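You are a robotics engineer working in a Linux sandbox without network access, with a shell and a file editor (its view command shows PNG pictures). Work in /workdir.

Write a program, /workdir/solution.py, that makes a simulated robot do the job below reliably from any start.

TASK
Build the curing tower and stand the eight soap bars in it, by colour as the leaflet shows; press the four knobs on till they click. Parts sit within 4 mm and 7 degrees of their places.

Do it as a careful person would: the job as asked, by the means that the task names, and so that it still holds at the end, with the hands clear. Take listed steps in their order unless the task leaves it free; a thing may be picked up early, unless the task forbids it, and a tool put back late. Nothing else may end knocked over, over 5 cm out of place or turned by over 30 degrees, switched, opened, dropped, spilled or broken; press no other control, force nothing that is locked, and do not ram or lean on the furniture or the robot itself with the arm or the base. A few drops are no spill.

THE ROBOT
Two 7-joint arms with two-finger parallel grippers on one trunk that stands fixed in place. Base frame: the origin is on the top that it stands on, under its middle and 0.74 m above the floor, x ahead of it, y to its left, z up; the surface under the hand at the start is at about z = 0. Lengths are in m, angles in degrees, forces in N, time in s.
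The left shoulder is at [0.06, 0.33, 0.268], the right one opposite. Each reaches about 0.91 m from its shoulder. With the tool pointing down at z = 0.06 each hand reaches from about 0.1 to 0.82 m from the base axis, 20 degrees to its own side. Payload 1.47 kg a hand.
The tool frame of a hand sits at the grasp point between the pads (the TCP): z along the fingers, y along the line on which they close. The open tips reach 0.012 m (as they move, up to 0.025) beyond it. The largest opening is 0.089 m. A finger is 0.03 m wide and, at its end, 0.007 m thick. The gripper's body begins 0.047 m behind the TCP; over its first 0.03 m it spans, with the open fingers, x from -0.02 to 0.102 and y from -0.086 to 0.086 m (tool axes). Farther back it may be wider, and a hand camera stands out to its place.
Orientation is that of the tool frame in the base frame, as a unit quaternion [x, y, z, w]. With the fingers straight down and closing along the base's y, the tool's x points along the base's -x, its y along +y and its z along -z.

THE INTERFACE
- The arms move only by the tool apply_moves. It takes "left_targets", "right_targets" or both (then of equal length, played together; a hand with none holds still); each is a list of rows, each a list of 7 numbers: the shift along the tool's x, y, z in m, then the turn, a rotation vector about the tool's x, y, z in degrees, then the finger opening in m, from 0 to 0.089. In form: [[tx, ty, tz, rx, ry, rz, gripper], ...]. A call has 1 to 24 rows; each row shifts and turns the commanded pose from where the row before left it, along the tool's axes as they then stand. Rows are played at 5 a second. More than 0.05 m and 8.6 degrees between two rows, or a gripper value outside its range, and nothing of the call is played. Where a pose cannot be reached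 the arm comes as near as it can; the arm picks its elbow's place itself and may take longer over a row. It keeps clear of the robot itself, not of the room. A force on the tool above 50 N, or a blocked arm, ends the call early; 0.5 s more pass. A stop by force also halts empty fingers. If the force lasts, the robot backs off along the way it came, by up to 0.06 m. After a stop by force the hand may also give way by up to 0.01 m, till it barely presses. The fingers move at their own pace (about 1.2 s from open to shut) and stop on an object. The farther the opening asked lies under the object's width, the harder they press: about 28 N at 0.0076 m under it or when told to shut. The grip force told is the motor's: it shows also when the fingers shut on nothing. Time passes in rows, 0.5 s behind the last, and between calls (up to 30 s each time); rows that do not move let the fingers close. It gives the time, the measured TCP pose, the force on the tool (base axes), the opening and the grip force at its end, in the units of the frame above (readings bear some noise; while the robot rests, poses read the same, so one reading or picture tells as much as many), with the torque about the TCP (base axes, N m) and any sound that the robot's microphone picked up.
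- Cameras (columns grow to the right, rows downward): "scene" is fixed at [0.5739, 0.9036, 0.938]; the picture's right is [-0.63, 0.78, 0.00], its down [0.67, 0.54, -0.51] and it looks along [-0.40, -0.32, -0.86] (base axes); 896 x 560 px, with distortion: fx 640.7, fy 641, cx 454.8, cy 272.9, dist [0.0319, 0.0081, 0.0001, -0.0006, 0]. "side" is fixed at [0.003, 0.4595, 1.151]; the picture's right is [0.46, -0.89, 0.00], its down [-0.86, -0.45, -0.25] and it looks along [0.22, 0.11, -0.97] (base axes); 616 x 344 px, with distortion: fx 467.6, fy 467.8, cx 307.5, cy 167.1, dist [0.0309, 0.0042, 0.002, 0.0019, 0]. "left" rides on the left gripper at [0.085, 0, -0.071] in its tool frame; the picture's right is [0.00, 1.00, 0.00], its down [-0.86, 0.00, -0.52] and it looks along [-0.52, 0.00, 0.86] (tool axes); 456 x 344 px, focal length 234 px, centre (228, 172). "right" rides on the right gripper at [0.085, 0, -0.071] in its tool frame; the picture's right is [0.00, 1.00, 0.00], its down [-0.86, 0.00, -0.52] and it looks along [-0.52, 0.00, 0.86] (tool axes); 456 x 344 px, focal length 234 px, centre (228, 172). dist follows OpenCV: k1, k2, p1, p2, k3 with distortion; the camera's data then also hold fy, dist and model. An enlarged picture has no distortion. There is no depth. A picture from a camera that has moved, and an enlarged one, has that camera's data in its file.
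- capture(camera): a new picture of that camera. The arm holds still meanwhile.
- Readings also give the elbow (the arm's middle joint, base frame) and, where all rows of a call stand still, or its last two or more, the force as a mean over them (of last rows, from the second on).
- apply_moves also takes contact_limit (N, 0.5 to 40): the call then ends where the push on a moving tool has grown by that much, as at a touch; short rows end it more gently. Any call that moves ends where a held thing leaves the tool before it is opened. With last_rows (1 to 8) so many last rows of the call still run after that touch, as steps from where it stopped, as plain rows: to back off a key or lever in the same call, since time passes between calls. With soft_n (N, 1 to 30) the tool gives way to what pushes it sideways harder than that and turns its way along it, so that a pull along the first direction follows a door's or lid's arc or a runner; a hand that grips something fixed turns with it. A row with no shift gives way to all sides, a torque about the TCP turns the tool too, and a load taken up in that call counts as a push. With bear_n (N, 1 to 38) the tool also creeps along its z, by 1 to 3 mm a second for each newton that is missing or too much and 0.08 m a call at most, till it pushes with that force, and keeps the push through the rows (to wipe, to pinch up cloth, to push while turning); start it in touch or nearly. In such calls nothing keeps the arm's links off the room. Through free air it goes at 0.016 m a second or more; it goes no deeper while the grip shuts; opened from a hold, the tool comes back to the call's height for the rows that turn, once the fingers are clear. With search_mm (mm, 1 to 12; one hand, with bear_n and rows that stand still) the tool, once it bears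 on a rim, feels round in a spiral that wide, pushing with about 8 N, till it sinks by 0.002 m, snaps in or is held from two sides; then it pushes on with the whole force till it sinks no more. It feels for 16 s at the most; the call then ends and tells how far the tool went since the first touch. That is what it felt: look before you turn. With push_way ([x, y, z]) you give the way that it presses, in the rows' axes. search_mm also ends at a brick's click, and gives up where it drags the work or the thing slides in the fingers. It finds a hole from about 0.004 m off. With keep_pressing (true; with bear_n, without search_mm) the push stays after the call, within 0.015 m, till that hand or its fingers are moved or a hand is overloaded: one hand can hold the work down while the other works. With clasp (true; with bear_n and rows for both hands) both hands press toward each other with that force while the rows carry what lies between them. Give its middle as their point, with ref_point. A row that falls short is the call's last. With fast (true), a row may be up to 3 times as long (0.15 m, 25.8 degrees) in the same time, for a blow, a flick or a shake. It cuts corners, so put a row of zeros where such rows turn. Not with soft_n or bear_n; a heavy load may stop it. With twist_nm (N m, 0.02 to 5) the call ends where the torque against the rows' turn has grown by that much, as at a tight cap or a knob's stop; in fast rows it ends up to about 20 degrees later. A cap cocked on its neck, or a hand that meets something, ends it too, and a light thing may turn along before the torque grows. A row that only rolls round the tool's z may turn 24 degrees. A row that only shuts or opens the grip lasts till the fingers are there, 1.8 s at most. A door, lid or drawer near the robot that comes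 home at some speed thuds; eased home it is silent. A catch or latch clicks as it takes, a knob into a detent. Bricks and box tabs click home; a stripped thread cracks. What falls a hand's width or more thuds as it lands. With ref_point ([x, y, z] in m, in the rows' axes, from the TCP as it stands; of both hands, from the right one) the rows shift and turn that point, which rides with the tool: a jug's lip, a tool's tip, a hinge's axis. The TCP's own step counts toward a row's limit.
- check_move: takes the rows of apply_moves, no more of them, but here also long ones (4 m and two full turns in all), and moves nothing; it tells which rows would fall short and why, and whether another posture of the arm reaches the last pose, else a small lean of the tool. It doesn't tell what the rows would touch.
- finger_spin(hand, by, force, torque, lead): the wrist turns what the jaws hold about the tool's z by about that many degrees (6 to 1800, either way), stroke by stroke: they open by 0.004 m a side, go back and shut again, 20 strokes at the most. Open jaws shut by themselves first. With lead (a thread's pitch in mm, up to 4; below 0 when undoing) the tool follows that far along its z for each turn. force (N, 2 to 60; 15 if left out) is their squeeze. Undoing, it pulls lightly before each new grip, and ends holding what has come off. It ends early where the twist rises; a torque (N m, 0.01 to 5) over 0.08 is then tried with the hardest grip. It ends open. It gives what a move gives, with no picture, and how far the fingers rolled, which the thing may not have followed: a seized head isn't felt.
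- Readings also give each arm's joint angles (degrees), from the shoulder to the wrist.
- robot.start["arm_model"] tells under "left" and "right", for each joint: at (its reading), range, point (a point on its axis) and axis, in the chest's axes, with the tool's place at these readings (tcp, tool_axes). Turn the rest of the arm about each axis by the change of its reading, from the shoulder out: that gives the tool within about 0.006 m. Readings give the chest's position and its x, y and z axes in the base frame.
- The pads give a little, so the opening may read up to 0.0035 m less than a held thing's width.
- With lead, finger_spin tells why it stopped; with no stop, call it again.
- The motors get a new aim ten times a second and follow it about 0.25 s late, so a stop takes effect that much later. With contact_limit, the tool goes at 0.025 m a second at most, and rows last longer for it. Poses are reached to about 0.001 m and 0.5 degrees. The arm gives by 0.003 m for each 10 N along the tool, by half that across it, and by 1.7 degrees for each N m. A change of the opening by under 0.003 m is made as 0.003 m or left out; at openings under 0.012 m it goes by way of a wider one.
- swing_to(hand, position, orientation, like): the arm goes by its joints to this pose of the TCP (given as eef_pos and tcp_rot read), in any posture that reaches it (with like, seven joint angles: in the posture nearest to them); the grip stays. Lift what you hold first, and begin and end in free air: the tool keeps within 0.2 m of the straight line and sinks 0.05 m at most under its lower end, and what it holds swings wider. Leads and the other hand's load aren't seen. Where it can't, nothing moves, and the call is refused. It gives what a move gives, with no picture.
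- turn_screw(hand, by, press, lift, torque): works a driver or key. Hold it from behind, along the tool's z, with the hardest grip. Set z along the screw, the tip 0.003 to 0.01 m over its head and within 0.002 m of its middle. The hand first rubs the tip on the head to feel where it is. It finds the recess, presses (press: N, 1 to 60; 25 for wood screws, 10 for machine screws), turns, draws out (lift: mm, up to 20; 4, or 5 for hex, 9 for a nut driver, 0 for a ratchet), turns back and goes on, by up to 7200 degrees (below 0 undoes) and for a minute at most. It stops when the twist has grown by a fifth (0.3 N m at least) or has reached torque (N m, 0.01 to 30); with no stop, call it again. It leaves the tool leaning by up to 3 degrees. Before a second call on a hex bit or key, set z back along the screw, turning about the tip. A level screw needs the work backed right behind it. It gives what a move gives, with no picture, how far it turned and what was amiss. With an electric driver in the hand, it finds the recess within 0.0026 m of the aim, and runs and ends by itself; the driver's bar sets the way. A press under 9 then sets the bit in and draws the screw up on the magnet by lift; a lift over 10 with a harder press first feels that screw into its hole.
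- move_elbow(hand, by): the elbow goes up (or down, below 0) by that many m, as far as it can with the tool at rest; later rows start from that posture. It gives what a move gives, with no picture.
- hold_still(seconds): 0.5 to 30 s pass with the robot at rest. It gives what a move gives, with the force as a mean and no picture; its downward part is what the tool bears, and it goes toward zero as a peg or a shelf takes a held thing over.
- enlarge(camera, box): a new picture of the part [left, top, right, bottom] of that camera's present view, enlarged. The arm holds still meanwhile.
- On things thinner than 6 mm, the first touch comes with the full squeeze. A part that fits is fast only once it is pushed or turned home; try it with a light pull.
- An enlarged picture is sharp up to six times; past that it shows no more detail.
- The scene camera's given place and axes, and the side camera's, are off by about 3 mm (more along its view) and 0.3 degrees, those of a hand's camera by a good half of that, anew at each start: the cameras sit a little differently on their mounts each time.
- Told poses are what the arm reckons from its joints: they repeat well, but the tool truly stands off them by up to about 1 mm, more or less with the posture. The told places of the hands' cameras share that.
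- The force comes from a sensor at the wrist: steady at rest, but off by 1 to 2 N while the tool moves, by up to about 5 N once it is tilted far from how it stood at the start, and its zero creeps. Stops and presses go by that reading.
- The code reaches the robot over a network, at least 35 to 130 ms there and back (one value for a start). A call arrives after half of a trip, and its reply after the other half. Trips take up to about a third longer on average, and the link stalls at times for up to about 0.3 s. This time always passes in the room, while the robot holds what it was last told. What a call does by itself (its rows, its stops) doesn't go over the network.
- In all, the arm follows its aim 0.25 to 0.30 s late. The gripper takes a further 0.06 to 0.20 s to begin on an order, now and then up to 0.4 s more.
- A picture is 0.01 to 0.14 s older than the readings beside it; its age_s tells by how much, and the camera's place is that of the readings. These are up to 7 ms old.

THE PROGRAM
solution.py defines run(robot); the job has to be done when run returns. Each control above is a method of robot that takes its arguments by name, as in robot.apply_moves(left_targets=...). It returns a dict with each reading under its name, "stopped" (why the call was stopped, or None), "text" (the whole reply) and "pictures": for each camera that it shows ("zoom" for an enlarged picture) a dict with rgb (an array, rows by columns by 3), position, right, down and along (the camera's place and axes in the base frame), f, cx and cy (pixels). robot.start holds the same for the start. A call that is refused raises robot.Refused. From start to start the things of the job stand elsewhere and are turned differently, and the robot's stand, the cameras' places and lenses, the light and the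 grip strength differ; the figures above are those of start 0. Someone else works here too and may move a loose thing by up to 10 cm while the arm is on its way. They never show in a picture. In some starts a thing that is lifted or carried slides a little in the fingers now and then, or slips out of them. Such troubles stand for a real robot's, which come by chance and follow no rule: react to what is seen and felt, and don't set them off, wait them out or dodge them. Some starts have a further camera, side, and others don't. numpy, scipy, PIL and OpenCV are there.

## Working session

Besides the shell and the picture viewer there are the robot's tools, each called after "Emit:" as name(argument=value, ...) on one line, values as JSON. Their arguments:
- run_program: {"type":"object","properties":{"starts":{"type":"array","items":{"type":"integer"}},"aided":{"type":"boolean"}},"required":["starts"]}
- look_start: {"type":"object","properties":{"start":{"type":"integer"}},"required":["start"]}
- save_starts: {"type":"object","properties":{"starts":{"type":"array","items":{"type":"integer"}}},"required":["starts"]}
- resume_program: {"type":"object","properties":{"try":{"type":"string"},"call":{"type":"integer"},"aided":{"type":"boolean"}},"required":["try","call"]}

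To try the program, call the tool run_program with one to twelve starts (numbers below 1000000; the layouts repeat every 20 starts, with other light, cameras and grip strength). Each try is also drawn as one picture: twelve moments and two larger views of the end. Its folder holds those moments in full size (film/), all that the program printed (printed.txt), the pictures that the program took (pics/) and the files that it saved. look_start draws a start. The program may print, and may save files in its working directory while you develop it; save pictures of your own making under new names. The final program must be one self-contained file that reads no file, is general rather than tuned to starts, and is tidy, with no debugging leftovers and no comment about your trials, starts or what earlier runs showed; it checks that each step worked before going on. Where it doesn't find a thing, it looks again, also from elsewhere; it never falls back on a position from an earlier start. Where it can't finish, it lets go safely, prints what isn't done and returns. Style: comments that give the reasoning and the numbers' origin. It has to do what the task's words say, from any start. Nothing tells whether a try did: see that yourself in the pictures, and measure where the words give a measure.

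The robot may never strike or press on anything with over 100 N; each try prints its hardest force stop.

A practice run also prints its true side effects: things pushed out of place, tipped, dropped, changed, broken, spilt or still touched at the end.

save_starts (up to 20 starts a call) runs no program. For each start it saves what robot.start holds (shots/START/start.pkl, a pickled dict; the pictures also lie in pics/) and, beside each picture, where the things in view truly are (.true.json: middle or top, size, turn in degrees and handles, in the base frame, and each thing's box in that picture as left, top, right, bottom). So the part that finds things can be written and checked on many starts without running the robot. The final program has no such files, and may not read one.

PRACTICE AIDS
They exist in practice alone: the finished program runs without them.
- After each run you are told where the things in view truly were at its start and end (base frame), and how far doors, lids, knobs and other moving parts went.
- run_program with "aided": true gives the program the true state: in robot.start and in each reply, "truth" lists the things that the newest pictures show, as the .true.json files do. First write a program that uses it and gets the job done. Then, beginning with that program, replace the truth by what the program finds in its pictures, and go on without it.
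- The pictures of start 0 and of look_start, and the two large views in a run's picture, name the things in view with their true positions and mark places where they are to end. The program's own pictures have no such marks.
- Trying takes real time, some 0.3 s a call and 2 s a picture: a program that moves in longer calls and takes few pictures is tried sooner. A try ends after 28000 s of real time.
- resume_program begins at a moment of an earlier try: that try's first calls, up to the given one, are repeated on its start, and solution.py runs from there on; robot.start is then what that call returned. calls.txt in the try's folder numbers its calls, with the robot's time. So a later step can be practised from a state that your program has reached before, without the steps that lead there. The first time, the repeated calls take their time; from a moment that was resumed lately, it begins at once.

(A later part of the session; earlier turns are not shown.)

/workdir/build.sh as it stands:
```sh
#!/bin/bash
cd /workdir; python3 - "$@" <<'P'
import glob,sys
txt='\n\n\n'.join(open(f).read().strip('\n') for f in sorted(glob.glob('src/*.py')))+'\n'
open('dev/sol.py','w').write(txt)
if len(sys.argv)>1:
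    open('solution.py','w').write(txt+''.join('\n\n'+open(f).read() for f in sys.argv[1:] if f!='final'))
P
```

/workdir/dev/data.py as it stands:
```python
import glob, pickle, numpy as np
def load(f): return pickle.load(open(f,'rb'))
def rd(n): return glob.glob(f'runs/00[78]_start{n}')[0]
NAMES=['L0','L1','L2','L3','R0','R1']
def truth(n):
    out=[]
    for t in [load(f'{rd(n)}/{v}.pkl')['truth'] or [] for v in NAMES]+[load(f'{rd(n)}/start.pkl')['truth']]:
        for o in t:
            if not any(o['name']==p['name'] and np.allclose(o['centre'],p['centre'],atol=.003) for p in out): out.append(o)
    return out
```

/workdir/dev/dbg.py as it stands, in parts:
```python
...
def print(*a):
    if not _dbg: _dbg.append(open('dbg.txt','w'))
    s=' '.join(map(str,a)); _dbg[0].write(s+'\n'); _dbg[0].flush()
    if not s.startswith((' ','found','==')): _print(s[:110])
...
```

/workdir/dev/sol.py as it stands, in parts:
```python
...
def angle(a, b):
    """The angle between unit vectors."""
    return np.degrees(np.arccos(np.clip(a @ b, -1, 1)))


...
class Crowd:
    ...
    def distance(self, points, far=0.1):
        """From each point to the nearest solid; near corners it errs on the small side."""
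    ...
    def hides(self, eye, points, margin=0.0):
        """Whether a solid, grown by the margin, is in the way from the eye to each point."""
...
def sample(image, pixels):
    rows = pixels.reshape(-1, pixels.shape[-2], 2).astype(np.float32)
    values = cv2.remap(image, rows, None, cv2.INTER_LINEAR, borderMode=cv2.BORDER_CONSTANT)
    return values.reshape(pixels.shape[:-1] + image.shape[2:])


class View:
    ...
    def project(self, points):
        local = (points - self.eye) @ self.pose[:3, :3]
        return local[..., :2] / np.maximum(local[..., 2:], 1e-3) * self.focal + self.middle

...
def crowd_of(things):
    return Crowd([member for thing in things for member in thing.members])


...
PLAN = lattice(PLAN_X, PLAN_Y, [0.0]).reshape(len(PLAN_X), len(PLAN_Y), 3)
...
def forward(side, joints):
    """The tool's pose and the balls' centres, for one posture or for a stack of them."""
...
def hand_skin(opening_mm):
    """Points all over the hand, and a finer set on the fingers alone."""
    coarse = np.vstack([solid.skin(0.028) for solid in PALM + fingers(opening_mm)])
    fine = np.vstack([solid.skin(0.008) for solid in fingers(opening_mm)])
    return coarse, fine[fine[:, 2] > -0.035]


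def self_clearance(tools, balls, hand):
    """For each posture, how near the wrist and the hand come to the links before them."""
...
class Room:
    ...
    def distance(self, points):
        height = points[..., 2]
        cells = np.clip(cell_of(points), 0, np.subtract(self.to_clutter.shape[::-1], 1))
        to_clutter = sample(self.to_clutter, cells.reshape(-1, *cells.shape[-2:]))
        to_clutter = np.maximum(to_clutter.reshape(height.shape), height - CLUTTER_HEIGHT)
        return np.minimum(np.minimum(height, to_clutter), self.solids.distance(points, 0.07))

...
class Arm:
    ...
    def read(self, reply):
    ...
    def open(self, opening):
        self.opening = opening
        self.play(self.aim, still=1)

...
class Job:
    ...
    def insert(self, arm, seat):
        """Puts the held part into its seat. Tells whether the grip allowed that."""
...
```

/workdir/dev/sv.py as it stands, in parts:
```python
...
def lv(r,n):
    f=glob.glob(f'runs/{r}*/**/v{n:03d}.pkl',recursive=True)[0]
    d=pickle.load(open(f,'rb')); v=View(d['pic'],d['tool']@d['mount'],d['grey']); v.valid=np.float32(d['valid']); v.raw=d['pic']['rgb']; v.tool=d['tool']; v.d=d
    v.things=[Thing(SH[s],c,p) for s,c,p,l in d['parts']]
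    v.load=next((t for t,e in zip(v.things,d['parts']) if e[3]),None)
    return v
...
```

```bash
cd /workdir && for s in 44 45; do echo "=== $s"; grep -n "REFUSED\|take \|refused" runs/021_start$s/dbg.txt | tail -14 | cut -c1-260; done; grep -h "REFUSED" runs/0*/dbg.txt | sort | uniq | cut -c1-200
```

```text
=== 44
251:  REFUSED [108.0, -57.0, -32.0, 164.0, 106.0, -40.0, -84.0] [62.0, -50.0, -24.0, 162.0, 69.0, -7.0, -68.0]
252:knob: a swing was refused: it found no way there; nothing moved
253:  REFUSED [108.0, -57.0, -32.0, 164.0, 106.0, -40.0, -84.0] [62.0, -50.0, -24.0, 162.0, 69.0, -7.0, -38.0]
254:knob: a swing was refused: it found no way there; nothing moved
255:  REFUSED [108.0, -57.0, -32.0, 164.0, 106.0, -40.0, -84.0] [62.0, -50.0, -24.0, 162.0, 69.0, -7.0, -78.0]
256:knob: a swing was refused: it found no way there; nothing moved
257:  REFUSED [108.0, -57.0, -32.0, 164.0, 106.0, -40.0, -84.0] [62.0, -50.0, -24.0, 162.0, 69.0, -7.0, -88.0]
258:knob: a swing was refused: it found no way there; nothing moved
259:  REFUSED [108.0, -57.0, -32.0, 164.0, 106.0, -40.0, -84.0] [55.0, -50.0, -17.0, 162.0, 74.0, -7.0, -52.0]
260:knob: a swing was refused: it found no way there; nothing moved
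261:  REFUSED [108.0, -57.0, -32.0, 164.0, 106.0, -40.0, -84.0] [55.0, -50.0, -17.0, 162.0, 74.0, -7.0, -62.0]
262:knob: a swing was refused: it found no way there; nothing moved
263:  REFUSED [108.0, -57.0, -32.0, 164.0, 106.0, -40.0, -84.0] [64.0, -40.0, -28.0, 158.0, 47.0, 5.0, -39.0]
264:  REFUSED [108.0, -57.0, -32.0, 164.0, 106.0, -40.0, -84.0] [59.0, -46.0, -24.0, 151.0, 80.0, -9.0, -63.0]
=== 45
230:  REFUSED [61.0, -33.0, 3.0, 149.0, 109.0, -25.0, -82.0] [55.0, -42.0, -18.0, 153.0, 47.0, 35.0, -116.0]
231:knob: a swing was refused: it found no way there; nothing moved
232:  REFUSED [61.0, -33.0, 3.0, 149.0, 109.0, -25.0, -82.0] [23.0, -43.0, -3.0, 157.0, 60.0, 33.0, -112.0]
233:knob: a swing was refused: it found no way there; nothing moved
234:  REFUSED [61.0, -33.0, 3.0, 149.0, 109.0, -25.0, -82.0] [34.0, -40.0, 10.0, 152.0, 54.0, 35.0, 35.0]
235:knob: a swing was refused: it found no way there; nothing moved
236:  REFUSED [61.0, -33.0, 3.0, 149.0, 109.0, -25.0, -82.0] [41.0, -45.0, -17.0, 156.0, 51.0, 33.0, -105.0]
237:knob: a swing was refused: it found no way there; nothing moved
238:  REFUSED [61.0, -33.0, 3.0, 149.0, 109.0, -25.0, -82.0] [23.0, -41.0, 16.0, 151.0, 58.0, 36.0, 34.0]
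239:knob: a swing was refused: it found no way there; nothing moved
240:  REFUSED [61.0, -33.0, 3.0, 149.0, 109.0, -25.0, -82.0] [46.0, -40.0, 4.0, 153.0, 50.0, 36.0, 36.0]
241:knob: a swing was refused: it found no way there; nothing moved
242:  REFUSED [61.0, -33.0, 3.0, 149.0, 109.0, -25.0, -82.0] [23.0, -20.0, 5.0, 146.0, 68.0, 20.0, -113.0]
243:  REFUSED [61.0, -33.0, 3.0, 149.0, 109.0, -25.0, -82.0] [24.0, -28.0, 2.0, 140.0, 81.0, 2.0, -62.0]
  REFUSED [108.0, -57.0, -32.0, 164.0, 106.0, -40.0, -84.0] [55.0, -50.0, -17.0, 162.0, 74.0, -7.0, -52.0]
  REFUSED [108.0, -57.0, -32.0, 164.0, 106.0, -40.0, -84.0] [55.0, -50.0, -17.0, 162.0, 74.0, -7.0, -62.0]
  REFUSED [108.0, -57.0, -32.0, 164.0, 106.0, -40.0, -84.0] [59.0, -46.0, -24.0, 151.0, 80.0, -9.0, -63.0]
  REFUSED [108.0, -57.0, -32.0, 164.0, 106.0, -40.0, -84.0] [62.0, -50.0, -24.0, 162.0, 69.0, -7.0, -38.0]
  REFUSED [108.0, -57.0, -32.0, 164.0, 106.0, -40.0, -84.0] [62.0, -50.0, -24.0, 162.0, 69.0, -7.0, -48.0]
  REFUSED [108.0, -57.0, -32.0, 164.0, 106.0, -40.0, -84.0] [62.0, -50.0, -24.0, 162.0, 69.0, -7.0, -68.0]
  REFUSED [108.0, -57.0, -32.0, 164.0, 106.0, -40.0, -84.0] [62.0, -50.0, -24.0, 162.0, 69.0, -7.0, -78.0]
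  REFUSED [108.0, -57.0, -32.0, 164.0, 106.0, -40.0, -84.0] [62.0, -50.0, -24.0, 162.0, 69.0, -7.0, -88.0]
  REFUSED [108.0, -57.0, -32.0, 164.0, 106.0, -40.0, -84.0] [63.0, -51.0, -25.0, 162.0, 68.0, -8.0, -57.0]
  REFUSED [108.0, -57.0, -32.0, 164.0, 106.0, -40.0, -84.0] [64.0, -40.0, -28.0, 158.0, 47.0, 5.0, -39.0]
  REFUSED [20.0, -14.0, 3.0, 150.0, 1.0, 44.0, -37.0] [56.0, -95.0, -25.0, 173.0, -26.0, 102.0, 2.0]
  REFUSED [20.0, -14.0, 3.0, 150.0, 1.0, 44.0, -37.0] [59.0, -92.0, -22.0, 167.0, -23.0, 104.0, 33.0]
  REFUSED [20.0, -14.0, 3.0, 150.0, 1.0, 44.0, -37.0] [59.0, -92.0, -22.0, 167.0, -23.0, 104.0, 63.0]
  REFUSED [20.0, -14.0, 3.0, 150.0, 1.0, 44.0, -37.0] [60.0, -92.0, -23.0, 167.0, -23.0, 104.0, -71.0]
  REFUSED [61.0, -33.0, 3.0, 149.0, 109.0, -25.0, -82.0] [23.0, -20.0, 5.0, 146.0, 68.0, 20.0, -113.0]
  REFUSED [61.0, -33.0, 3.0, 149.0, 109.0, -25.0, -82.0] [23.0, -41.0, 16.0, 151.0, 58.0, 36.0, 34.0]
  REFUSED [61.0, -33.0, 3.0, 149.0, 109.0, -25.0, -82.0] [23.0, -43.0, -3.0, 157.0, 60.0, 33.0, -112.0]
  REFUSED [61.0, -33.0, 3.0, 149.0, 109.0, -25.0, -82.0] [24.0, -28.0, 2.0, 140.0, 81.0, 2.0, -62.0]
  REFUSED [61.0, -33.0, 3.0, 149.0, 109.0, -25.0, -82.0] [33.0, -39.0, -6.0, 154.0, 56.0, 33.0, -118.0]
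  REFUSED [61.0, -33.0, 3.0, 149.0, 109.0, -25.0, -82.0] [34.0, -40.0, 10.0, 152.0, 54.0, 35.0, 35.0]
  REFUSED [61.0, -33.0, 3.0, 149.0, 109.0, -25.0, -82.0] [41.0, -45.0, -17.0, 156.0, 51.0, 33.0, -105.0]
  REFUSED [61.0, -33.0, 3.0, 149.0, 109.0, -25.0, -82.0] [45.0, -40.0, -13.0, 154.0, 51.0, 33.0, -116.0]
  REFUSED [61.0, -33.0, 3.0, 149.0, 109.0, -25.0, -82.0] [46.0, -40.0, 4.0, 153.0, 50.0, 36.0, 36.0]
  REFUSED [61.0, -33.0, 3.0, 149.0, 109.0, -25.0, -82.0] [55.0, -42.0, -18.0, 153.0, 47.0, 35.0, -116.0]
```

```bash
cd /workdir && tail -22 runs/021_start45/calls.txt | cut -c1-150; tail -5 runs/021_start44/calls.txt | cut -c1-150; cat dev/t14.py dev/fake.py
```

```text
348 568.4 s apply_moves
349 569.7 s apply_moves
350 571.5 s apply_moves
351 572.7 s swing_to
352 574.5 s apply_moves
353 575.8 s apply_moves
354 578.3 s apply_moves
355 579.3 s apply_moves
356 580.1 s apply_moves
357 588.0 s apply_moves
358 590.2 s swing_to
359 592.1 s swing_to
360 594.0 s swing_to
361 597.9 s apply_moves
362 599.0 s hold_still
363 599.1 s capture
364 600.1 s apply_moves
365 603.5 s apply_moves
366 605.1 s apply_moves
367 606.6 s apply_moves
368 609.5 s apply_moves
369 611.6 s swing_to
360 652.7 s apply_moves
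361 654.1 s apply_moves
362 655.6 s apply_moves
363 657.7 s apply_moves
364 659.5 s swing_to
exec(open('dev/fake.py').read())
for n in map(int,sys.argv[1:]):
    W=table_of(n); A=arms_of(W); base=[t for t in W.parts if t.shape is BASE][0]; seated=[]; line=f'{n}:'; T0=time.time()
    for seat in seats_in_order():
        parts=[p for p in W.parts if p.shape is seat.shape and p.colour==seat.colour and p not in seated]
        if not parts: line+=f' {seat.name[:2]}-none'; continue
        t0=time.time(); goals=base.pose@seat.place@seat.shape.spins; tr=plan_transfer(A,parts,goals); dt=time.time()-t0
        note=''
        if tr is None: part=parts[0]; note=f'FAIL{[tuple(p.pose[:2,3].round(3).tolist()) for p in parts]}->{goals[0,:2,3].round(3).tolist()}'
        else:
            part=tr.part; a=tr.arm; a.other.joints=PARKED[a.other.side]; tl=angle((tr.put.pose@tr.grip.tool)[:3,2],-Z)
            note+=('R' if a.side=='right' else '')+(f't{tl:.0f}' if tl>1 else '')+('L' if tr.grip.width>.05 else '')
            st=max(strain(tr.take.joints),strain(tr.put.joints)); note+=f's{st:.1f}' if st>1.5 else ''
            t0=time.time()
            for spot,w,ld in((tr.take,tr.grip.width+.012,None),(tr.put,tr.grip.width,part)):
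                a.width=w; a.load=ld; a.grip=tr.grip; r=Room(a,a.other.joints).route(spot.joints)
                note+='!noroute' if r is None else f'v{len(r)-2}' if len(r)>2 else ''
                a.joints=spot.joints
            a.load=None; d2=time.time()-t0; note+=f'[r{d2:.0f}s]' if d2>3 else ''
        note+=f'[{dt:.0f}s]' if dt>3 else ''
        if note: line+=f' {seat.name[:2]}:{note}'
        part.pose=goals[0]; seated.append(part)
    print(line,f'| {time.time()-T0:.0f}s asked {A[0].asked+A[1].asked}',flush=True)
exec(open('dev/vz.py').read())
import time,pickle,os
def table_of(n):
    f=f'dev/tab{n}.pkl'; W=Table()
    if not os.path.exists(f):
        V=survey(n); W.find_leaflet(V); W.find_edge(V); T=truth_things(truth(n))
        W.parts=[t for t in T]
        W.find(KNOB,'white',V,[np.eye(4)],4-sum(t.shape is KNOB for t in T),.5)
        W.find_rack(); W.find_clutter(V)
        nm={BASE:'BASE',SHELF:'SHELF',POST:'POST',KNOB:'KNOB',SOAP:'SOAP'}
        pickle.dump((W.fixtures[3].pose,[s.corners for s in W.no_go],W.top,W.to_clutter,[(nm[t.shape],t.colour,t.pose) for t in W.parts]),open(f,'wb'))
        W=Table()
    lp,ng,W.top,W.to_clutter,P=pickle.load(open(f,'rb')); W.parts=[Thing(globals()[a],b,c) for a,b,c in P]
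    W.fixtures.append(Thing(LEAFLET,'white',lp))
    W.find_rack(); W.no_go=[Solid(c/MM) for c in ng]
    return W
class FakeArm:
    def __init__(s,side,table): s.side=side; s.table=table; s.load=s.grip=None; s.joints=PARKED[side].copy(); s.width=OPEN; s.random=np.random.default_rng(0); s.asked=0; s.shunned=[]
    def can_reach(s,*a): s.asked+=1; return True
def arms_of(W):
    A=[FakeArm('left',W),FakeArm('right',W)]; A[0].other,A[1].other=A[1],A[0]; return A
```

```bash
cd /workdir && cat > dev/e9.py <<'E'
def run(robot):
    cur=[np.array(robot.start['left_joint angles'])]
    q0=cur[0].copy()
    def sw(name,q,like=True):
        q=np.array(q,float); t=forward('left',q)[0]
        kw=dict(hand='left',position=t[:3,3].tolist(),orientation=Rotation.from_matrix(t[:3,:3]).as_quat().tolist())
        if like: kw['like']=q.tolist()
        try:
            r=robot.swing_to(**kw); cur[0]=np.array(r['left_joint angles']); print(name,'OK',q.round().tolist(),'->',cur[0].round().tolist(),r['time_s'],r['stopped']); return True
        except robot.Refused as e: print(name,'REF',cur[0].round().tolist(),q.round().tolist(),str(e)[:80]); return False
    print(q0, robot.start['left_eef_pos'])
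    g=np.array([23.,-43,-3,157,60,33,-112])
    for f in (1,.75,.5,.35,.2,.1,.03):
        if sw(f'frac{f}',q0+(g-q0)*f): break
    sw('rest',g)
    sw('back',q0)
    for k in range(7):
        q=cur[0].copy(); q[k]=g[k]; sw(f'j{k+1}',q)
    sw('back',q0)
    sw('nolike',g,False)
E
./build.sh dev/e9.py
```

```text
(no output)
```

Emit:
resume_program(try="021_start45", call=369)

```text
start 45: the program ran to its end; ended at 622 s after 15 calls; force stops 0; side effects: tw knob2 is still touched; picture: runs/022_start45/film.png
truly, at the start (base frame, m): tower base middle [0.215, 0.2, 0.017], turned -90.0 degrees; slatted shelf middle [0.381, 0.207, 0.019], turned -96.0 degrees; tower post middle [0.26, 0.007, 0.066], turned -94.0 degrees; tower post middle [0.256, -0.044, 0.066], turned -94.0 degrees; tower post middle [0.252, -0.096, 0.066], turned -94.0 degrees; tower post middle [0.248, -0.148, 0.066], turned -94.0 degrees; purple soap bar middle [0.201, 0.375, 0.024], turned -94.0 degrees; green soap bar middle [0.413, 0.441, 0.024], turned -88.0 degrees; green soap bar middle [0.165, 0.547, 0.024], turned -98.0 degrees; purple soap bar middle [0.268, 0.447, 0.024], turned 111.0 degrees; yellow soap bar middle [0.155, 0.426, 0.024], turned -101.0 degrees; pink soap bar middle [0.357, 0.539, 0.024], turned -34.0 degrees; pink soap bar middle [0.188, 0.489, 0.024], turned -78.0 degrees; yellow soap bar middle [0.315, 0.383, 0.024], turned -95.0 degrees; post knob middle [0.05, -0.161, 0.012], turned 11.0 degrees; post knob middle [0.338, 0.031, 0.012], turned -24.0 degrees
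truly, at the end (base frame, m): tower base middle [0.215, 0.2, 0.017], turned -90.0 degrees; slatted shelf middle [0.215, 0.2, 0.123], turned -90.0 degrees; tower post middle [0.246, 0.092, 0.072], turned -80.0 degrees; tower post middle [0.184, 0.092, 0.072], turned -79.0 degrees; tower post middle [0.246, 0.307, 0.072], turned -79.0 degrees; tower post middle [0.184, 0.308, 0.072], turned -50.0 degrees; purple soap bar middle [0.215, 0.266, 0.041], turned -91.0 degrees; green soap bar middle [0.214, 0.176, 0.041], turned -90.0 degrees; green soap bar middle [0.215, 0.224, 0.041], turned -90.0 degrees; purple soap bar middle [0.215, 0.134, 0.041], turned 90.0 degrees; yellow soap bar middle [0.155, 0.426, 0.024], turned -101.0 degrees; pink soap bar middle [0.357, 0.539, 0.024], turned -34.0 degrees; pink soap bar middle [0.188, 0.489, 0.024], turned -78.0 degrees; yellow soap bar middle [0.315, 0.383, 0.024], turned -95.0 degrees; post knob middle [0.246, 0.307, 0.132], turned -20.0 degrees; post knob middle [0.246, 0.092, 0.132], turned -24.0 degrees
[ 61.  -32.8   2.6 148.8 108.6 -25.3 -82.2] [0.375, 0.0696, 0.3328]
frac1 REF [61.0, -33.0, 3.0, 149.0, 109.0, -25.0, -82.0] [23.0, -43.0, -3.0, 157.0, 60.0, 33.0, -112.0] it found no way there; nothing moved
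frac0.75 REF [61.0, -33.0, 3.0, 149.0, 109.0, -25.0, -82.0] [32.0, -40.0, -2.0, 155.0, 72.0, 18.0, -105.0] it found no way there; nothing moved
frac0.5 REF [61.0, -33.0, 3.0, 149.0, 109.0, -25.0, -82.0] [42.0, -38.0, -0.0, 153.0, 84.0, 4.0, -97.0] it found no way there; nothing moved
frac0.35 OK [48.0, -36.0, 1.0, 152.0, 92.0, -5.0, -93.0] -> [45.0, -36.0, 3.0, 152.0, 90.0, -3.0, -91.0] 613.2 None
rest OK [23.0, -43.0, -3.0, 157.0, 60.0, 33.0, -112.0] -> [24.0, -43.0, -4.0, 157.0, 59.0, 32.0, -111.0] 615.1 None
back REF [24.0, -43.0, -4.0, 157.0, 59.0, 32.0, -111.0] [61.0, -33.0, 3.0, 149.0, 109.0, -25.0, -82.0] it found no way there; nothing moved
j1 OK [23.0, -43.0, -4.0, 157.0, 59.0, 32.0, -111.0] -> [24.0, -43.0, -4.0, 157.0, 59.0, 32.0, -111.0] 616.1 None
j2 OK [24.0, -43.0, -4.0, 157.0, 59.0, 32.0, -111.0] -> [24.0, -43.0, -4.0, 157.0, 59.0, 32.0, -111.0] 616.9 None
j3 OK [24.0, -43.0, -3.0, 157.0, 59.0, 32.0, -111.0] -> [24.0, -43.0, -3.0, 157.0, 59.0, 32.0, -111.0] 617.8 None
j4 OK [24.0, -43.0, -3.0, 157.0, 59.0, 32.0, -111.0] -> [24.0, -43.0, -3.0, 157.0, 59.0, 31.0, -111.0] 618.6 None
j5 OK [24.0, -43.0, -3.0, 157.0, 60.0, 31.0, -111.0] -> [25.0, -43.0, -4.0, 157.0, 60.0, 31.0, -112.0] 619.5 None
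j6 OK [25.0, -43.0, -4.0, 157.0, 60.0, 33.0, -112.0] -> [25.0, -43.0, -4.0, 157.0, 60.0, 33.0, -112.0] 620.4 None
j7 OK [25.0, -43.0, -4.0, 157.0, 60.0, 33.0, -112.0] -> [25.0, -43.0, -4.0, 157.0, 60.0, 33.0, -112.0] 621.3 None
back REF [25.0, -43.0, -4.0, 157.0, 60.0, 33.0, -112.0] [61.0, -33.0, 3.0, 149.0, 109.0, -25.0, -82.0] it found no way there; nothing moved
nolike OK [23.0, -43.0, -3.0, 157.0, 60.0, 33.0, -112.0] -> [24.0, -43.0, -4.0, 157.0, 59.0, 32.0, -111.0] 622.2 None
```

```bash
cd /workdir && export OMP_NUM_THREADS=1 && cat > /tmp/x.py <<'E'
import sys; sys.path.insert(0,'dev')
from sol import *
from scipy.spatial.transform import Slerp
def st(name,a,b):
    a,b=np.array(a,float),np.array(b,float); L=np.linspace(a,b,21); T=forward('left',L)[0]
    tilt=angle(T[:,:3,2],-Z); R=Rotation.from_matrix(T[:,:3,:3]); S=Slerp([0,1],R[[0,-1]])(np.linspace(0,1,21))
    dev=np.degrees((R*S.inv()).magnitude()).max(); p=T[:,:3,3]; ln=np.linspace(p[0],p[-1],21)
    g=T[:,2,:3]; gd=np.degrees(np.arccos(np.clip(g@g[0],-1,1)))
    hand=hand_skin(22)[0]; sc=self_clearance(T,forward('left',L)[1],hand)
    print(name,'tilt',tilt[[0,10,20]].round(),'max',tilt.max().round(),'gravity dev',gd.max().round(),gd[-1].round(),'slerp dev',dev.round(),'line dev',norm(p-ln,axis=1).max().round(3),'sink',(min(p[0,2],p[-1,2])-p[:,2].min()).round(3),'self',sc.min().round(3))
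q0=[61,-33,3,149,109,-25,-82]
st('REF',q0,[23,-43,-3,157,60,33,-112]); st('REF',q0,[32,-40,-2,155,72,18,-105]); st('REF',q0,[42,-38,0,153,84,4,-97]); st('ok ',q0,[45,-36,3,152,90,-3,-91])
st('ok ',[45,-36,3,152,90,-3,-91],[24,-43,-4,157,59,32,-111])
st('REF',[24,-43,-4,157,59,32,-111],q0)
st('ok unloaded',[34,-48,5,161,54,30,-60],[62,-32,10,157,108,-17,-80])
st('REF',[108,-57,-32,164,106,-40,-84],[62,-50,-24,162,69,-7,-68])
st('ok ',[140,-57,-38,166,148,-74,-84],[110,-58,-33,164,104,-42,-84])
st('REF',[20,-14,3,150,1,44,-37],[56,-95,-25,173,-26,102,2])
st('REF',[20,-14,3,150,1,44,-37],[59,-92,-22,167,-23,104,33])
E
python3 /tmp/x.py; grep -B3 -A1 "REFUSED" runs/021_start43/dbg.txt | cut -c1-160 | head -20
```

```text
REF tilt [59. 65. 55.] max 65.0 gravity dev 36.0 36.0 slerp dev 6.0 line dev 0.048 sink 0.0 self 0.102
REF tilt [59. 65. 61.] max 65.0 gravity dev 30.0 30.0 slerp dev 3.0 line dev 0.027 sink 0.0 self 0.104
REF tilt [59. 64. 65.] max 65.0 gravity dev 21.0 21.0 slerp dev 2.0 line dev 0.012 sink 0.0 self 0.108
ok  tilt [59. 63. 64.] max 64.0 gravity dev 15.0 15.0 slerp dev 1.0 line dev 0.007 sink 0.0 self 0.111
ok  tilt [64. 62. 55.] max 64.0 gravity dev 25.0 25.0 slerp dev 2.0 line dev 0.018 sink 0.0 self 0.103
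REF tilt [55. 65. 59.] max 65.0 gravity dev 36.0 36.0 slerp dev 6.0 line dev 0.048 sink 0.0 self 0.103
ok unloaded tilt [51. 59. 53.] max 59.0 gravity dev 9.0 4.0 slerp dev 8.0 line dev 0.042 sink 0.0 self 0.085
REF tilt [48. 62. 67.] max 67.0 gravity dev 22.0 22.0 slerp dev 6.0 line dev 0.026 sink 0.0 self 0.062
ok  tilt [ 6. 24. 48.] max 48.0 gravity dev 52.0 52.0 slerp dev 5.0 line dev 0.034 sink 0.004 self 0.003
REF tilt [0. 3. 1.] max 3.0 gravity dev 3.0 1.0 slerp dev 3.0 line dev 0.055 sink 0.0 self 0.018
REF tilt [0. 3. 0.] max 3.0 gravity dev 3.0 0.0 slerp dev 3.0 line dev 0.054 sink 0.0 self 0.023
  take left at [0.38  0.19  0.012] width 0.0223 tool [ 0.  0. 29.] tilt 0
  [v66 t=638 cpu=142]
  review white 0.00 share 1.00 score 0.85 moved [-0.3 -0.7]
  REFUSED [20.0, -14.0, 3.0, 150.0, 1.0, 44.0, -37.0] [56.0, -95.0, -25.0, 173.0, -26.0, 102.0, 2.0]
knob: a swing was refused: it found no way there; nothing moved
  REFUSED [20.0, -14.0, 3.0, 150.0, 1.0, 44.0, -37.0] [59.0, -92.0, -22.0, 167.0, -23.0, 104.0, 33.0]
knob: a swing was refused: it found no way there; nothing moved
  REFUSED [20.0, -14.0, 3.0, 150.0, 1.0, 44.0, -37.0] [59.0, -92.0, -22.0, 167.0, -23.0, 104.0, 63.0]
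knob: a swing was refused: it found no way there; nothing moved
  REFUSED [20.0, -14.0, 3.0, 150.0, 1.0, 44.0, -37.0] [60.0, -92.0, -23.0, 167.0, -23.0, 104.0, -71.0]
knob: a swing was refused: it found no way there; nothing moved
```

```bash
cd /workdir && grep -n "" runs/021_start43/dbg.txt | sed -n '/== knob/,$p' | grep -v "tower score\|load score\|heard\|pressed\|touch at\|knob top" | cut -c1-130 | head -90; grep "found white" runs/021_start43/dbg.txt; cat dev/sv.py dev/crop.py
```

```text
179:== knob [-0.108 -0.031]
180:  take left at [0.278 0.13  0.012] width 0.0223 tool [ 0.  0. 27.] tilt 0
181:  [v45 t=447 cpu=87]
182:  review white 0.00 share 1.00 score 0.45 moved [-0.5 -0.4]
183:  review white 0.12 share 1.00 score 0.70 moved [-0.3 -0.2]
184:  review white 0.10 share 0.70 score 0.30 moved [-1.   0.8]
185:  LOST white [0.259 0.224 0.012] 0.30
186:knob: a part is not where it was seen
187:  [v46 t=454 cpu=87]
188:  review white 0.10 share 1.00 score 0.76 moved [0.4 0.4]
189:  review white 0.12 share 1.00 score 1.00 moved [-0.5 -0.3]
190:  review white 0.10 share 1.00 score 0.40 moved [-0.2  0.2]
191:  [v47 t=457 cpu=88]
192:  review white 0.10 share 1.00 score 0.78 moved [ 0.1 -0. ]
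193:  review white 0.12 share 1.00 score 0.78 moved [-0.7 -1.2]
194:  review white 0.10 share 1.00 score 0.55 moved [-0.6 -0.6]
195:found white [0.259 0.224 0.012] up 1.0 score 0.21
196:  take left at [0.277 0.13  0.012] width 0.0223 tool [ 0.  0. 27.] tilt 0
197:  [v48 t=473 cpu=98]
198:  review white 0.00 share 1.00 score 0.46 moved [0.2 0.3]
199:  review white 0.12 share 1.00 score 0.71 moved [-0.1  0.1]
200:  review white 0.10 share 0.67 score 0.33 moved [-0.2  1.3]
201:  LOST white [0.259 0.224 0.012] 0.33
202:knob: a part is not where it was seen
203:  [v49 t=480 cpu=98]
204:  review white 0.10 share 1.00 score 0.79 moved [0.1 0.2]
205:  review white 0.13 share 1.00 score 1.00 moved [-0.5  0.1]
206:  review white 0.10 share 1.00 score 0.42 moved [-0.3  0.6]
207:  [v50 t=483 cpu=99]
208:  review white 0.10 share 1.00 score 0.76 moved [ 0.3 -0.5]
209:  review white 0.13 share 1.00 score 0.70 moved [-0.4 -1.4]
210:  review white 0.10 share 1.00 score 0.77 moved [-0.6 -0.8]
211:found white [0.259 0.224 0.012] up 1.0 score 0.18
212:  take left at [0.278 0.13  0.012] width 0.0223 tool [ 0.  0. 27.] tilt 0
213:  [v51 t=496 cpu=106]
214:  review white 0.00 share 1.00 score 0.48 moved [-0.1  0.1]
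215:  review white 0.12 share 1.00 score 0.67 moved [-0.1  0.4]
216:  review white 0.10 share 0.69 score 0.32 moved [-0.4  1.7]
217:  LOST white [0.259 0.224 0.012] 0.32
218:knob: a part is not where it was seen
219:  [v52 t=503 cpu=106]
220:  review white 0.10 share 1.00 score 0.76 moved [ 0.5 -0.4]
221:  review white 0.13 share 1.00 score 1.00 moved [-0.3 -0.5]
222:  review white 0.10 share 1.00 score 0.40 moved [-0.2 -0.1]
223:  [v53 t=507 cpu=106]
224:  review white 0.10 share 1.00 score 0.75 moved [ 0.1 -1.5]
225:  review white 0.13 share 1.00 score 0.71 moved [-0.1 -1.7]
226:  review white 0.10 share 1.00 score 0.83 moved [ 0.2 -1.9]
227:found white [0.259 0.223 0.012] up 1.0 score 0.15
228:  take left at [0.278 0.13  0.012] width 0.0223 tool [ 0.  0. 27.] tilt 0
229:  [v54 t=521 cpu=114]
230:  review white 0.00 share 1.00 score 0.40 moved [-0.  -0.4]
231:  review white 0.09 share 1.00 score 0.22 moved [-0.6  1.1]
232:  LOST white [0.259 0.223 0.012] 0.22
233:knob: a part is not where it was seen
234:  [v55 t=529 cpu=115]
235:  review white 0.10 share 1.00 score 0.73 moved [ 0.4 -1.1]
236:  review white 0.13 share 1.00 score 0.71 moved [-0.1 -1.7]
237:  review white 0.10 share 1.00 score 0.81 moved [ 0.4 -2. ]
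238:  [v56 t=534 cpu=115]
239:  review white 0.10 share 1.00 score 0.93 moved [0.1 1.4]
240:  review white 0.13 share 1.00 score 0.72 moved [0.7 0.8]
241:  review white 0.10 share 1.00 score 0.34 moved [1.  1.5]
242:  LOST white [0.322 0.299 0.012] 0.34
243:  [v57 t=540 cpu=119]
244:  review white 0.10 share 1.00 score 0.77 moved [0.3 0.3]
245:  review white 0.13 share 1.00 score 1.00 moved [-0.5 -0.1]
246:found white [0.259 0.224 0.012] up 1.0 score 0.09
247:  [v58 t=549 cpu=123]
248:  review white 0.10 share 1.00 score 0.70 moved [ 1.8 -0.8]
249:  review white 0.19 share 1.00 score 0.66 moved [ 2.  -1.4]
250:  review white 0.09 share 1.00 score 0.73 moved [ 1.1 -1.1]
251:found white [ 0.302 -0.185  0.011] up -0.0 score 0.05
252:  take left at [0.278 0.13  0.012] width 0.0223 tool [ 0.  0. 27.] tilt 0
253:  [v59 t=561 cpu=129]
254:  review white 0.00 share 1.00 score 0.60 moved [ 0.8 -0. ]
255:  review white 0.12 share 1.00 score 0.62 moved [1.2 0.3]
256:  review white 0.10 share 0.70 score 0.25 moved [0.4 0.2]
257:  LOST white [0.259 0.224 0.012] 0.25
258:knob: a part is not where it was seen
259:  [v60 t=570 cpu=129]
260:  review white 0.10 share 1.00 score 0.76 moved [-0.8 -0.2]
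261:  review white 0.12 share 1.00 score 0.72 moved [-0.6 -1.2]
262:  [v61 t=575 cpu=130]
263:  review white 0.10 share 1.00 score 0.82 moved [1.  0.4]
264:  review white 0.12 share 1.00 score 0.75 moved [ 1.6 -0.3]
265:found white [0.321 0.297 0.012] up 1.0 score 0.17
266:  take left at [0.278 0.13  0.012] width 0.0223 tool [ 0.  0. 27.] tilt 0
267:  [v62 t=587 cpu=135]
268:  review white 0.00 share 1.00 score 0.58 moved [-0.4  0.5]
found white [0.278 0.13  0.012] up 1.0 score 0.83
found white [0.38  0.19  0.012] up 1.0 score 0.81
found white [0.259 0.224 0.012] up 1.0 score 0.77
found white [0.322 0.299 0.012] up 1.0 score 0.70
found white [0.259 0.224 0.012] up 1.0 score 0.21
found white [0.259 0.224 0.012] up 1.0 score 0.18
found white [0.259 0.223 0.012] up 1.0 score 0.15
found white [0.259 0.224 0.012] up 1.0 score 0.09
found white [ 0.302 -0.185  0.011] up -0.0 score 0.05
found white [0.321 0.297 0.012] up 1.0 score 0.17
found white [0.26  0.223 0.012] up 1.0 score 0.19
# usage: sv.py rundir out.png cols scale n n n ...
exec(open('dev/vz.py').read())
import pickle,glob
SH=dict(BASE=BASE,SHELF=SHELF,POST=POST,KNOB=KNOB,SOAP=SOAP,RACK=RACK,LEAFLET=LEAFLET,COLUMN=COLUMN,MAST=MAST)
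def lv(r,n):
    f=glob.glob(f'runs/{r}*/**/v{n:03d}.pkl',recursive=True)[0]
    d=pickle.load(open(f,'rb')); v=View(d['pic'],d['tool']@d['mount'],d['grey']); v.valid=np.float32(d['valid']); v.raw=d['pic']['rgb']; v.tool=d['tool']; v.d=d
    v.things=[Thing(SH[s],c,p) for s,c,p,l in d['parts']]
    v.load=next((t for t,e in zip(v.things,d['parts']) if e[3]),None)
    return v
if __name__=='__main__':
    r,out,cols,S=sys.argv[1],sys.argv[2],int(sys.argv[3]),int(sys.argv[4])
    ims=[]
    for n in sys.argv[5:]:
        v=lv(r,int(n)); im=draw(v,[t for t in v.things if t.shape not in (COLUMN,MAST)],S,v.things)
        cv2.putText(im,n,(5,20),0,.7,(0,0,255),2); ims.append(im)
    while len(ims)%cols: ims.append(ims[0]*0)
    cv2.imwrite(out,np.vstack([np.hstack(ims[i:i+cols]) for i in range(0,len(ims),cols)]))
# usage: crop.py run colour half n n ...   crops round the part of that colour nearest the picture's middle
import sys; N=sys.argv[1:]; sys.argv=['x']; __name__='x'
exec(open('dev/sv.py').read())
ims=[]; h=int(N[2])
for n in N[3:]:
    v=lv(N[0],int(n)); k=min([t for t in v.things if t.colour==N[1] and t.shape not in(COLUMN,LEAFLET)],key=lambda t:norm(v.project(t.centre)-v.half)+1e3*((t.centre-v.eye)@v.pose[:3,2]<0))
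    c=np.clip(v.project(k.centre).astype(int),h,[456-h,344-h]); im=draw(v,[k],6,[],crop=(c[0]-h,c[1]-h,c[0]+h,c[1]+h),gam=.9); im=cv2.resize(im,(260,260),interpolation=cv2.INTER_AREA); cv2.putText(im,n,(5,20),0,.7,(0,0,255),2); ims.append(im)
while len(ims)%5: ims.append(ims[0]*0)
cv2.imwrite('/tmp/a.png',np.vstack([np.hstack(ims[i:i+5]) for i in range(0,len(ims),5)]))
```

```bash
cd /workdir && export OMP_NUM_THREADS=1 && cat > /tmp/x.py <<'E'
import sys; __name__='x'
exec(open('dev/sv.py').read())
ims=[cv2.resize(lv('021_start43',n).raw[:,:,::-1],None,fx=1.5,fy=1.5,interpolation=cv2.INTER_CUBIC) for n in (45,46,56,58)]
cv2.imwrite('/tmp/a.png',np.vstack([np.hstack(ims[:2]),np.hstack(ims[2:])]))
E
python3 /tmp/x.py
```

```text
(no output)
```

View /tmp/a.png

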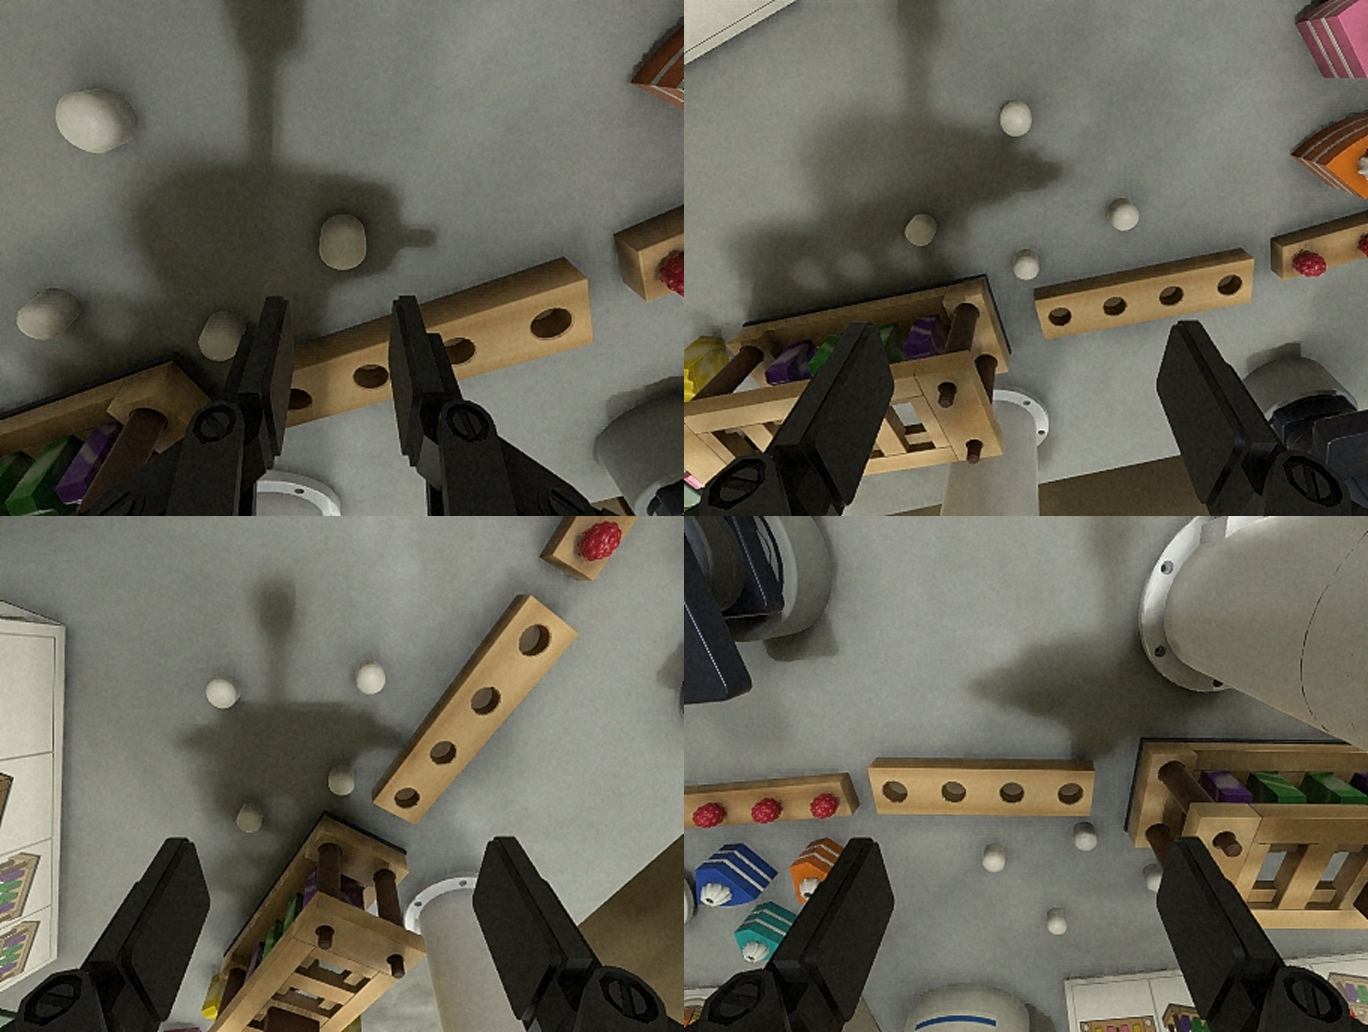

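```bash
cd /workdir && export OMP_NUM_THREADS=1 && cat > /tmp/x.py <<'E'
import sys; __name__='x'
exec(open('dev/sv.py').read())
v=lv('021_start43',45)
for nm,(x,y) in dict(table=(300,100),shade=(170,150),knobshade=(229,160),knobshade_edge=(229,174),knob2=(145,225),knob2top=(148,213),shade2=(135,210),knob3=(32,210),lit=(62,80),wood=(320,228),woodshade=(110,265)).items():
    print(nm,v.light[y,x].round(2),v.hue[y,x].round(),v.saturation[y,x].round(2),v.rgb[y,x].round())
# shade tint of the bare table over several runs
import glob
for r in ['017_start0','018_start42','021_start41','021_start43','021_start44','021_start45','021_start46']:
    rows=[]
    for n in range(7,40,3):
        try: v=lv(r,n)
        except: continue
        pts=PLAN[v.d['top']&(v.d['to_clutter']>.02)]; C=crowd_of(v.things); pts=pts[C.distance(pts)>.005]
        px=v.project(pts); ok=sample(v.valid,px[None])[0]>.99 if len(px)<32000 else sample(v.valid,px[None,::3])[0]>.99
        if len(px)>=32000: px=px[::3]; pts=pts[::3]
        px,pts=px[ok],pts[ok]; k=~C.hides(v.eye,pts,.004); px=px[k]
        if len(px): rows.append(np.c_[[sample(a,px[None])[0] for a in (v.light,v.saturation*np.cos(np.radians(v.hue)),v.saturation*np.sin(np.radians(v.hue)))]].T)
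    R=np.vstack(rows); print(r,' '.join(f'{l:.1f}:({np.median(R[m,1]):.2f},{np.median(R[m,2]):.2f})' for l in (.2,0,-.2,-.4,-.6,-.8,-1,-1.2) if (m:=abs(R[:,0]-l)<.1).sum()>100))
E
python3 /tmp/x.py
```

```text
table -0.01 -163.0 0.02 [128. 130. 121.]
shade -0.93 18.0 0.23 [53. 51. 39.]
knobshade -0.34 11.0 0.21 [101.  95.  75.]
knobshade_edge -0.28 17.0 0.21 [106. 102.  80.]
knob2 -0.43 12.0 0.24 [93. 87. 67.]
knob2top -0.83 20.0 0.19 [58. 57. 44.]
shade2 -1.18 17.0 0.25 [40. 38. 29.]
knob3 -0.15 1.0 0.11 [117. 112.  97.]
lit 0.28 -21.0 0.03 [178. 175. 161.]
wood -0.07 9.0 0.51 [154. 128.  85.]
woodshade -0.94 13.0 0.67 [66. 53. 29.]Traceback (most recent call last):
  File "/tmp/x.py", line 13, in <module>
    pts=PLAN[v.d['top']&(v.d['to_clutter']>.02)]; C=crowd_of(v.things); pts=pts[C.distance(pts)>.005]
             ~~~^^^^^^^
KeyError: 'top'
```

```bash
cd /workdir && export OMP_NUM_THREADS=1 && sed -i "s/\['017_start0','018_start42','021_start41'/['021_start41'/; s/^for nm,(x,y)/for nm,(x,y) in []: pass\nif 0:\n  for nm,(x,y)/" /tmp/x.py && python3 /tmp/x.py; cat dev/vz.py dev/t5.py
```

```text
021_start41 0.2:(-0.01,-0.00) 0.0:(-0.00,0.00) -0.2:(0.00,0.00) -0.4:(0.05,0.02) -0.6:(0.13,0.04) -0.8:(0.21,0.07) -1.0:(0.26,0.08)
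021_start43 0.2:(-0.01,-0.00) 0.0:(-0.00,0.00) -0.2:(-0.00,0.01) -0.4:(0.02,0.01) -0.6:(0.12,0.04) -0.8:(0.16,0.05) -1.0:(0.21,0.07)
021_start44 0.2:(-0.00,0.00) 0.0:(0.01,0.00) -0.2:(0.02,0.01) -0.4:(0.06,0.02) -0.6:(0.13,0.04) -0.8:(0.18,0.06) -1.0:(0.23,0.07)
021_start45 0.2:(-0.02,-0.01) 0.0:(-0.00,0.00) -0.2:(0.01,0.00) -0.4:(0.05,0.01) -0.6:(0.10,0.03) -0.8:(0.17,0.05) -1.0:(0.19,0.07) -1.2:(0.09,0.07)
021_start46 0.2:(-0.02,-0.00) 0.0:(0.00,0.00) -0.2:(0.01,0.00) -0.4:(0.03,0.01) -0.6:(0.08,0.02) -0.8:(0.17,0.05) -1.0:(0.23,0.06)
import sys; sys.path.insert(0,'dev')
from data import *; from sol import *; from mont import mont
np.set_printoptions(precision=2,suppress=True,linewidth=200)
def campose(p):
    T=np.eye(4); T[:3,:3]=Rotation.from_matrix(np.c_[p['right'],p['down'],p['along']]).as_matrix(); T[:3,3]=p['position']; return T
def grey_of(p):
    v=View(p,campose(p),[1,1,1]); G=lattice(np.arange(-.05,.45,.01),np.arange(-.1,.55,.01),[0]); u=v.project(G).astype(int); ok=(u>=0).all(1)&(u<[456,210]).all(1)
    px=v.rgb[u[ok,1],u[ok,0]]; g=np.median(px,0)
    for tol in(.2,.1,.1):
        r=np.log(px/g+.01); g=np.median(px[(np.ptp(r,axis=1)<tol)&(abs(r.mean(1))<.5)],0)
    return g
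def mkview(p,grey,w=88.7,off=np.zeros(3),blank=True):
    C=campose(p); tool=C@inv(CAMERA_MOUNT); v=View(p,tool@shift(*off)@CAMERA_MOUNT,grey); v.tool=tool; v.raw=p['rgb']
    if blank: v.blank(fingers(round(w)),tool)
    return v
def draw(v,things,S=2,others=(),crop=None,gam=0.8):
    im=cv2.resize((255*(v.raw[:,:,::-1]/255.)**gam).astype(np.uint8),None,fx=S,fy=S,interpolation=cv2.INTER_CUBIC)
    cs,_=cv2.findContours(cv2.resize((v.valid==0).astype(np.uint8),None,fx=S,fy=S),cv2.RETR_LIST,cv2.CHAIN_APPROX_SIMPLE); cv2.drawContours(im,cs,-1,(255,128,0),1)
    for t in things:
        for vv,cc,P,o,px in Matcher(t,[v],[x for x in others if x is not t]).outlines(t.pose,200):
            for q in (v.project(P)+.5)*S-.5:
                if 0<=q[0]<im.shape[1]-1 and 0<=q[1]<im.shape[0]-1: im[int(round(q[1])),int(round(q[0]))]=(255,255,0); 
                if S<=2 and 0<=q[0]<im.shape[1]-2 and 0<=q[1]<im.shape[0]-2: im[int(round(q[1]))+1,int(round(q[0]))]=(255,255,0)
    if crop: im=im[crop[1]*S:crop[3]*S,crop[0]*S:crop[2]*S]
    return im
def truth_things(T):
    out=[]
    for o in T:
        w=o['name'].split(); c=o['centre']; P=shift(c[0],c[1],o['foot_top_z'][0])@turn(Z,o['yaw'])
        out.append({'base':lambda:Thing(BASE,'wood',P),'shelf':lambda:Thing(SHELF,'wood',P),'post':lambda:Thing(POST,'brown',P),'knob':lambda:Thing(KNOB,'white',P),'bar':lambda:Thing(SOAP,w[0],P)}[w[-1]]())
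    return out
OFFS=np.load('dev/offs.npy')
def survey(n,names=NAMES):
    g={s:grey_of(load(f'{rd(n)}/{s}1.pkl')) for s in 'LR'}
    return [mkview(load(f'{rd(n)}/{k}.pkl'),g[k[0]],88.7,CAMERA_MOUNT[:3,:3]@OFFS[(n-20)*2+'LR'.index(k[0])]*MM) for k in names]
def fixed(): return [Thing(COLUMN,'robot',shift(*s[:2])) for s in SHOULDERS.values()]+[Thing(MAST,'robot',np.eye(4))]
exec(open('dev/vz.py').read())
import time,pickle,io,contextlib
for n in map(int,sys.argv[1:]):
    V=survey(n); T=truth_things(truth(n)); t0=time.time(); W=Table(); W.find_leaflet(V); W.find_edge(V)
    line=f'{n} e{PLAN_Y[W.top.any(0)].max():.2f} '
    for nm,sh,c,cnt,z in [('S',SHELF,'wood',1,0),('B',BASE,'wood',1,0),('post',POST,'brown',4,.006)]+[(c[:2],SOAP,c,2,0) for c in('purple','green','pink','yellow')]+[('knob',KNOB,'white',4,0)]:
        k=len(W.parts); o=io.StringIO()
        with contextlib.redirect_stdout(o): W.find(sh,c,V,[shift(z=z)],cnt+(1 if sh in(SOAP,POST) else 2*(sh is KNOB)))
        C=W.parts[k:]; sc=[float(l.split()[-1]) for l in o.getvalue().splitlines()]
        line+=f'|{nm} '
        for t,s in zip(C,sc):
            p=t.pose; d=min([norm(o.pose[:2,3]-p[:2,3]) for o in T if o.shape is sh and o.colour==c]+[1])*1000
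            line+=f'{s*100:.0f}'+(' ' if d<3 else f'[{d:.0f}] ' if d<9 else f'x({p[0,3]:.2f},{p[1,3]:.2f}) ' if sh is not KNOB else '? ')
        for t in C[cnt:]: W.parts.remove(t)
    print(line,f'{time.time()-t0:.0f}s')
```

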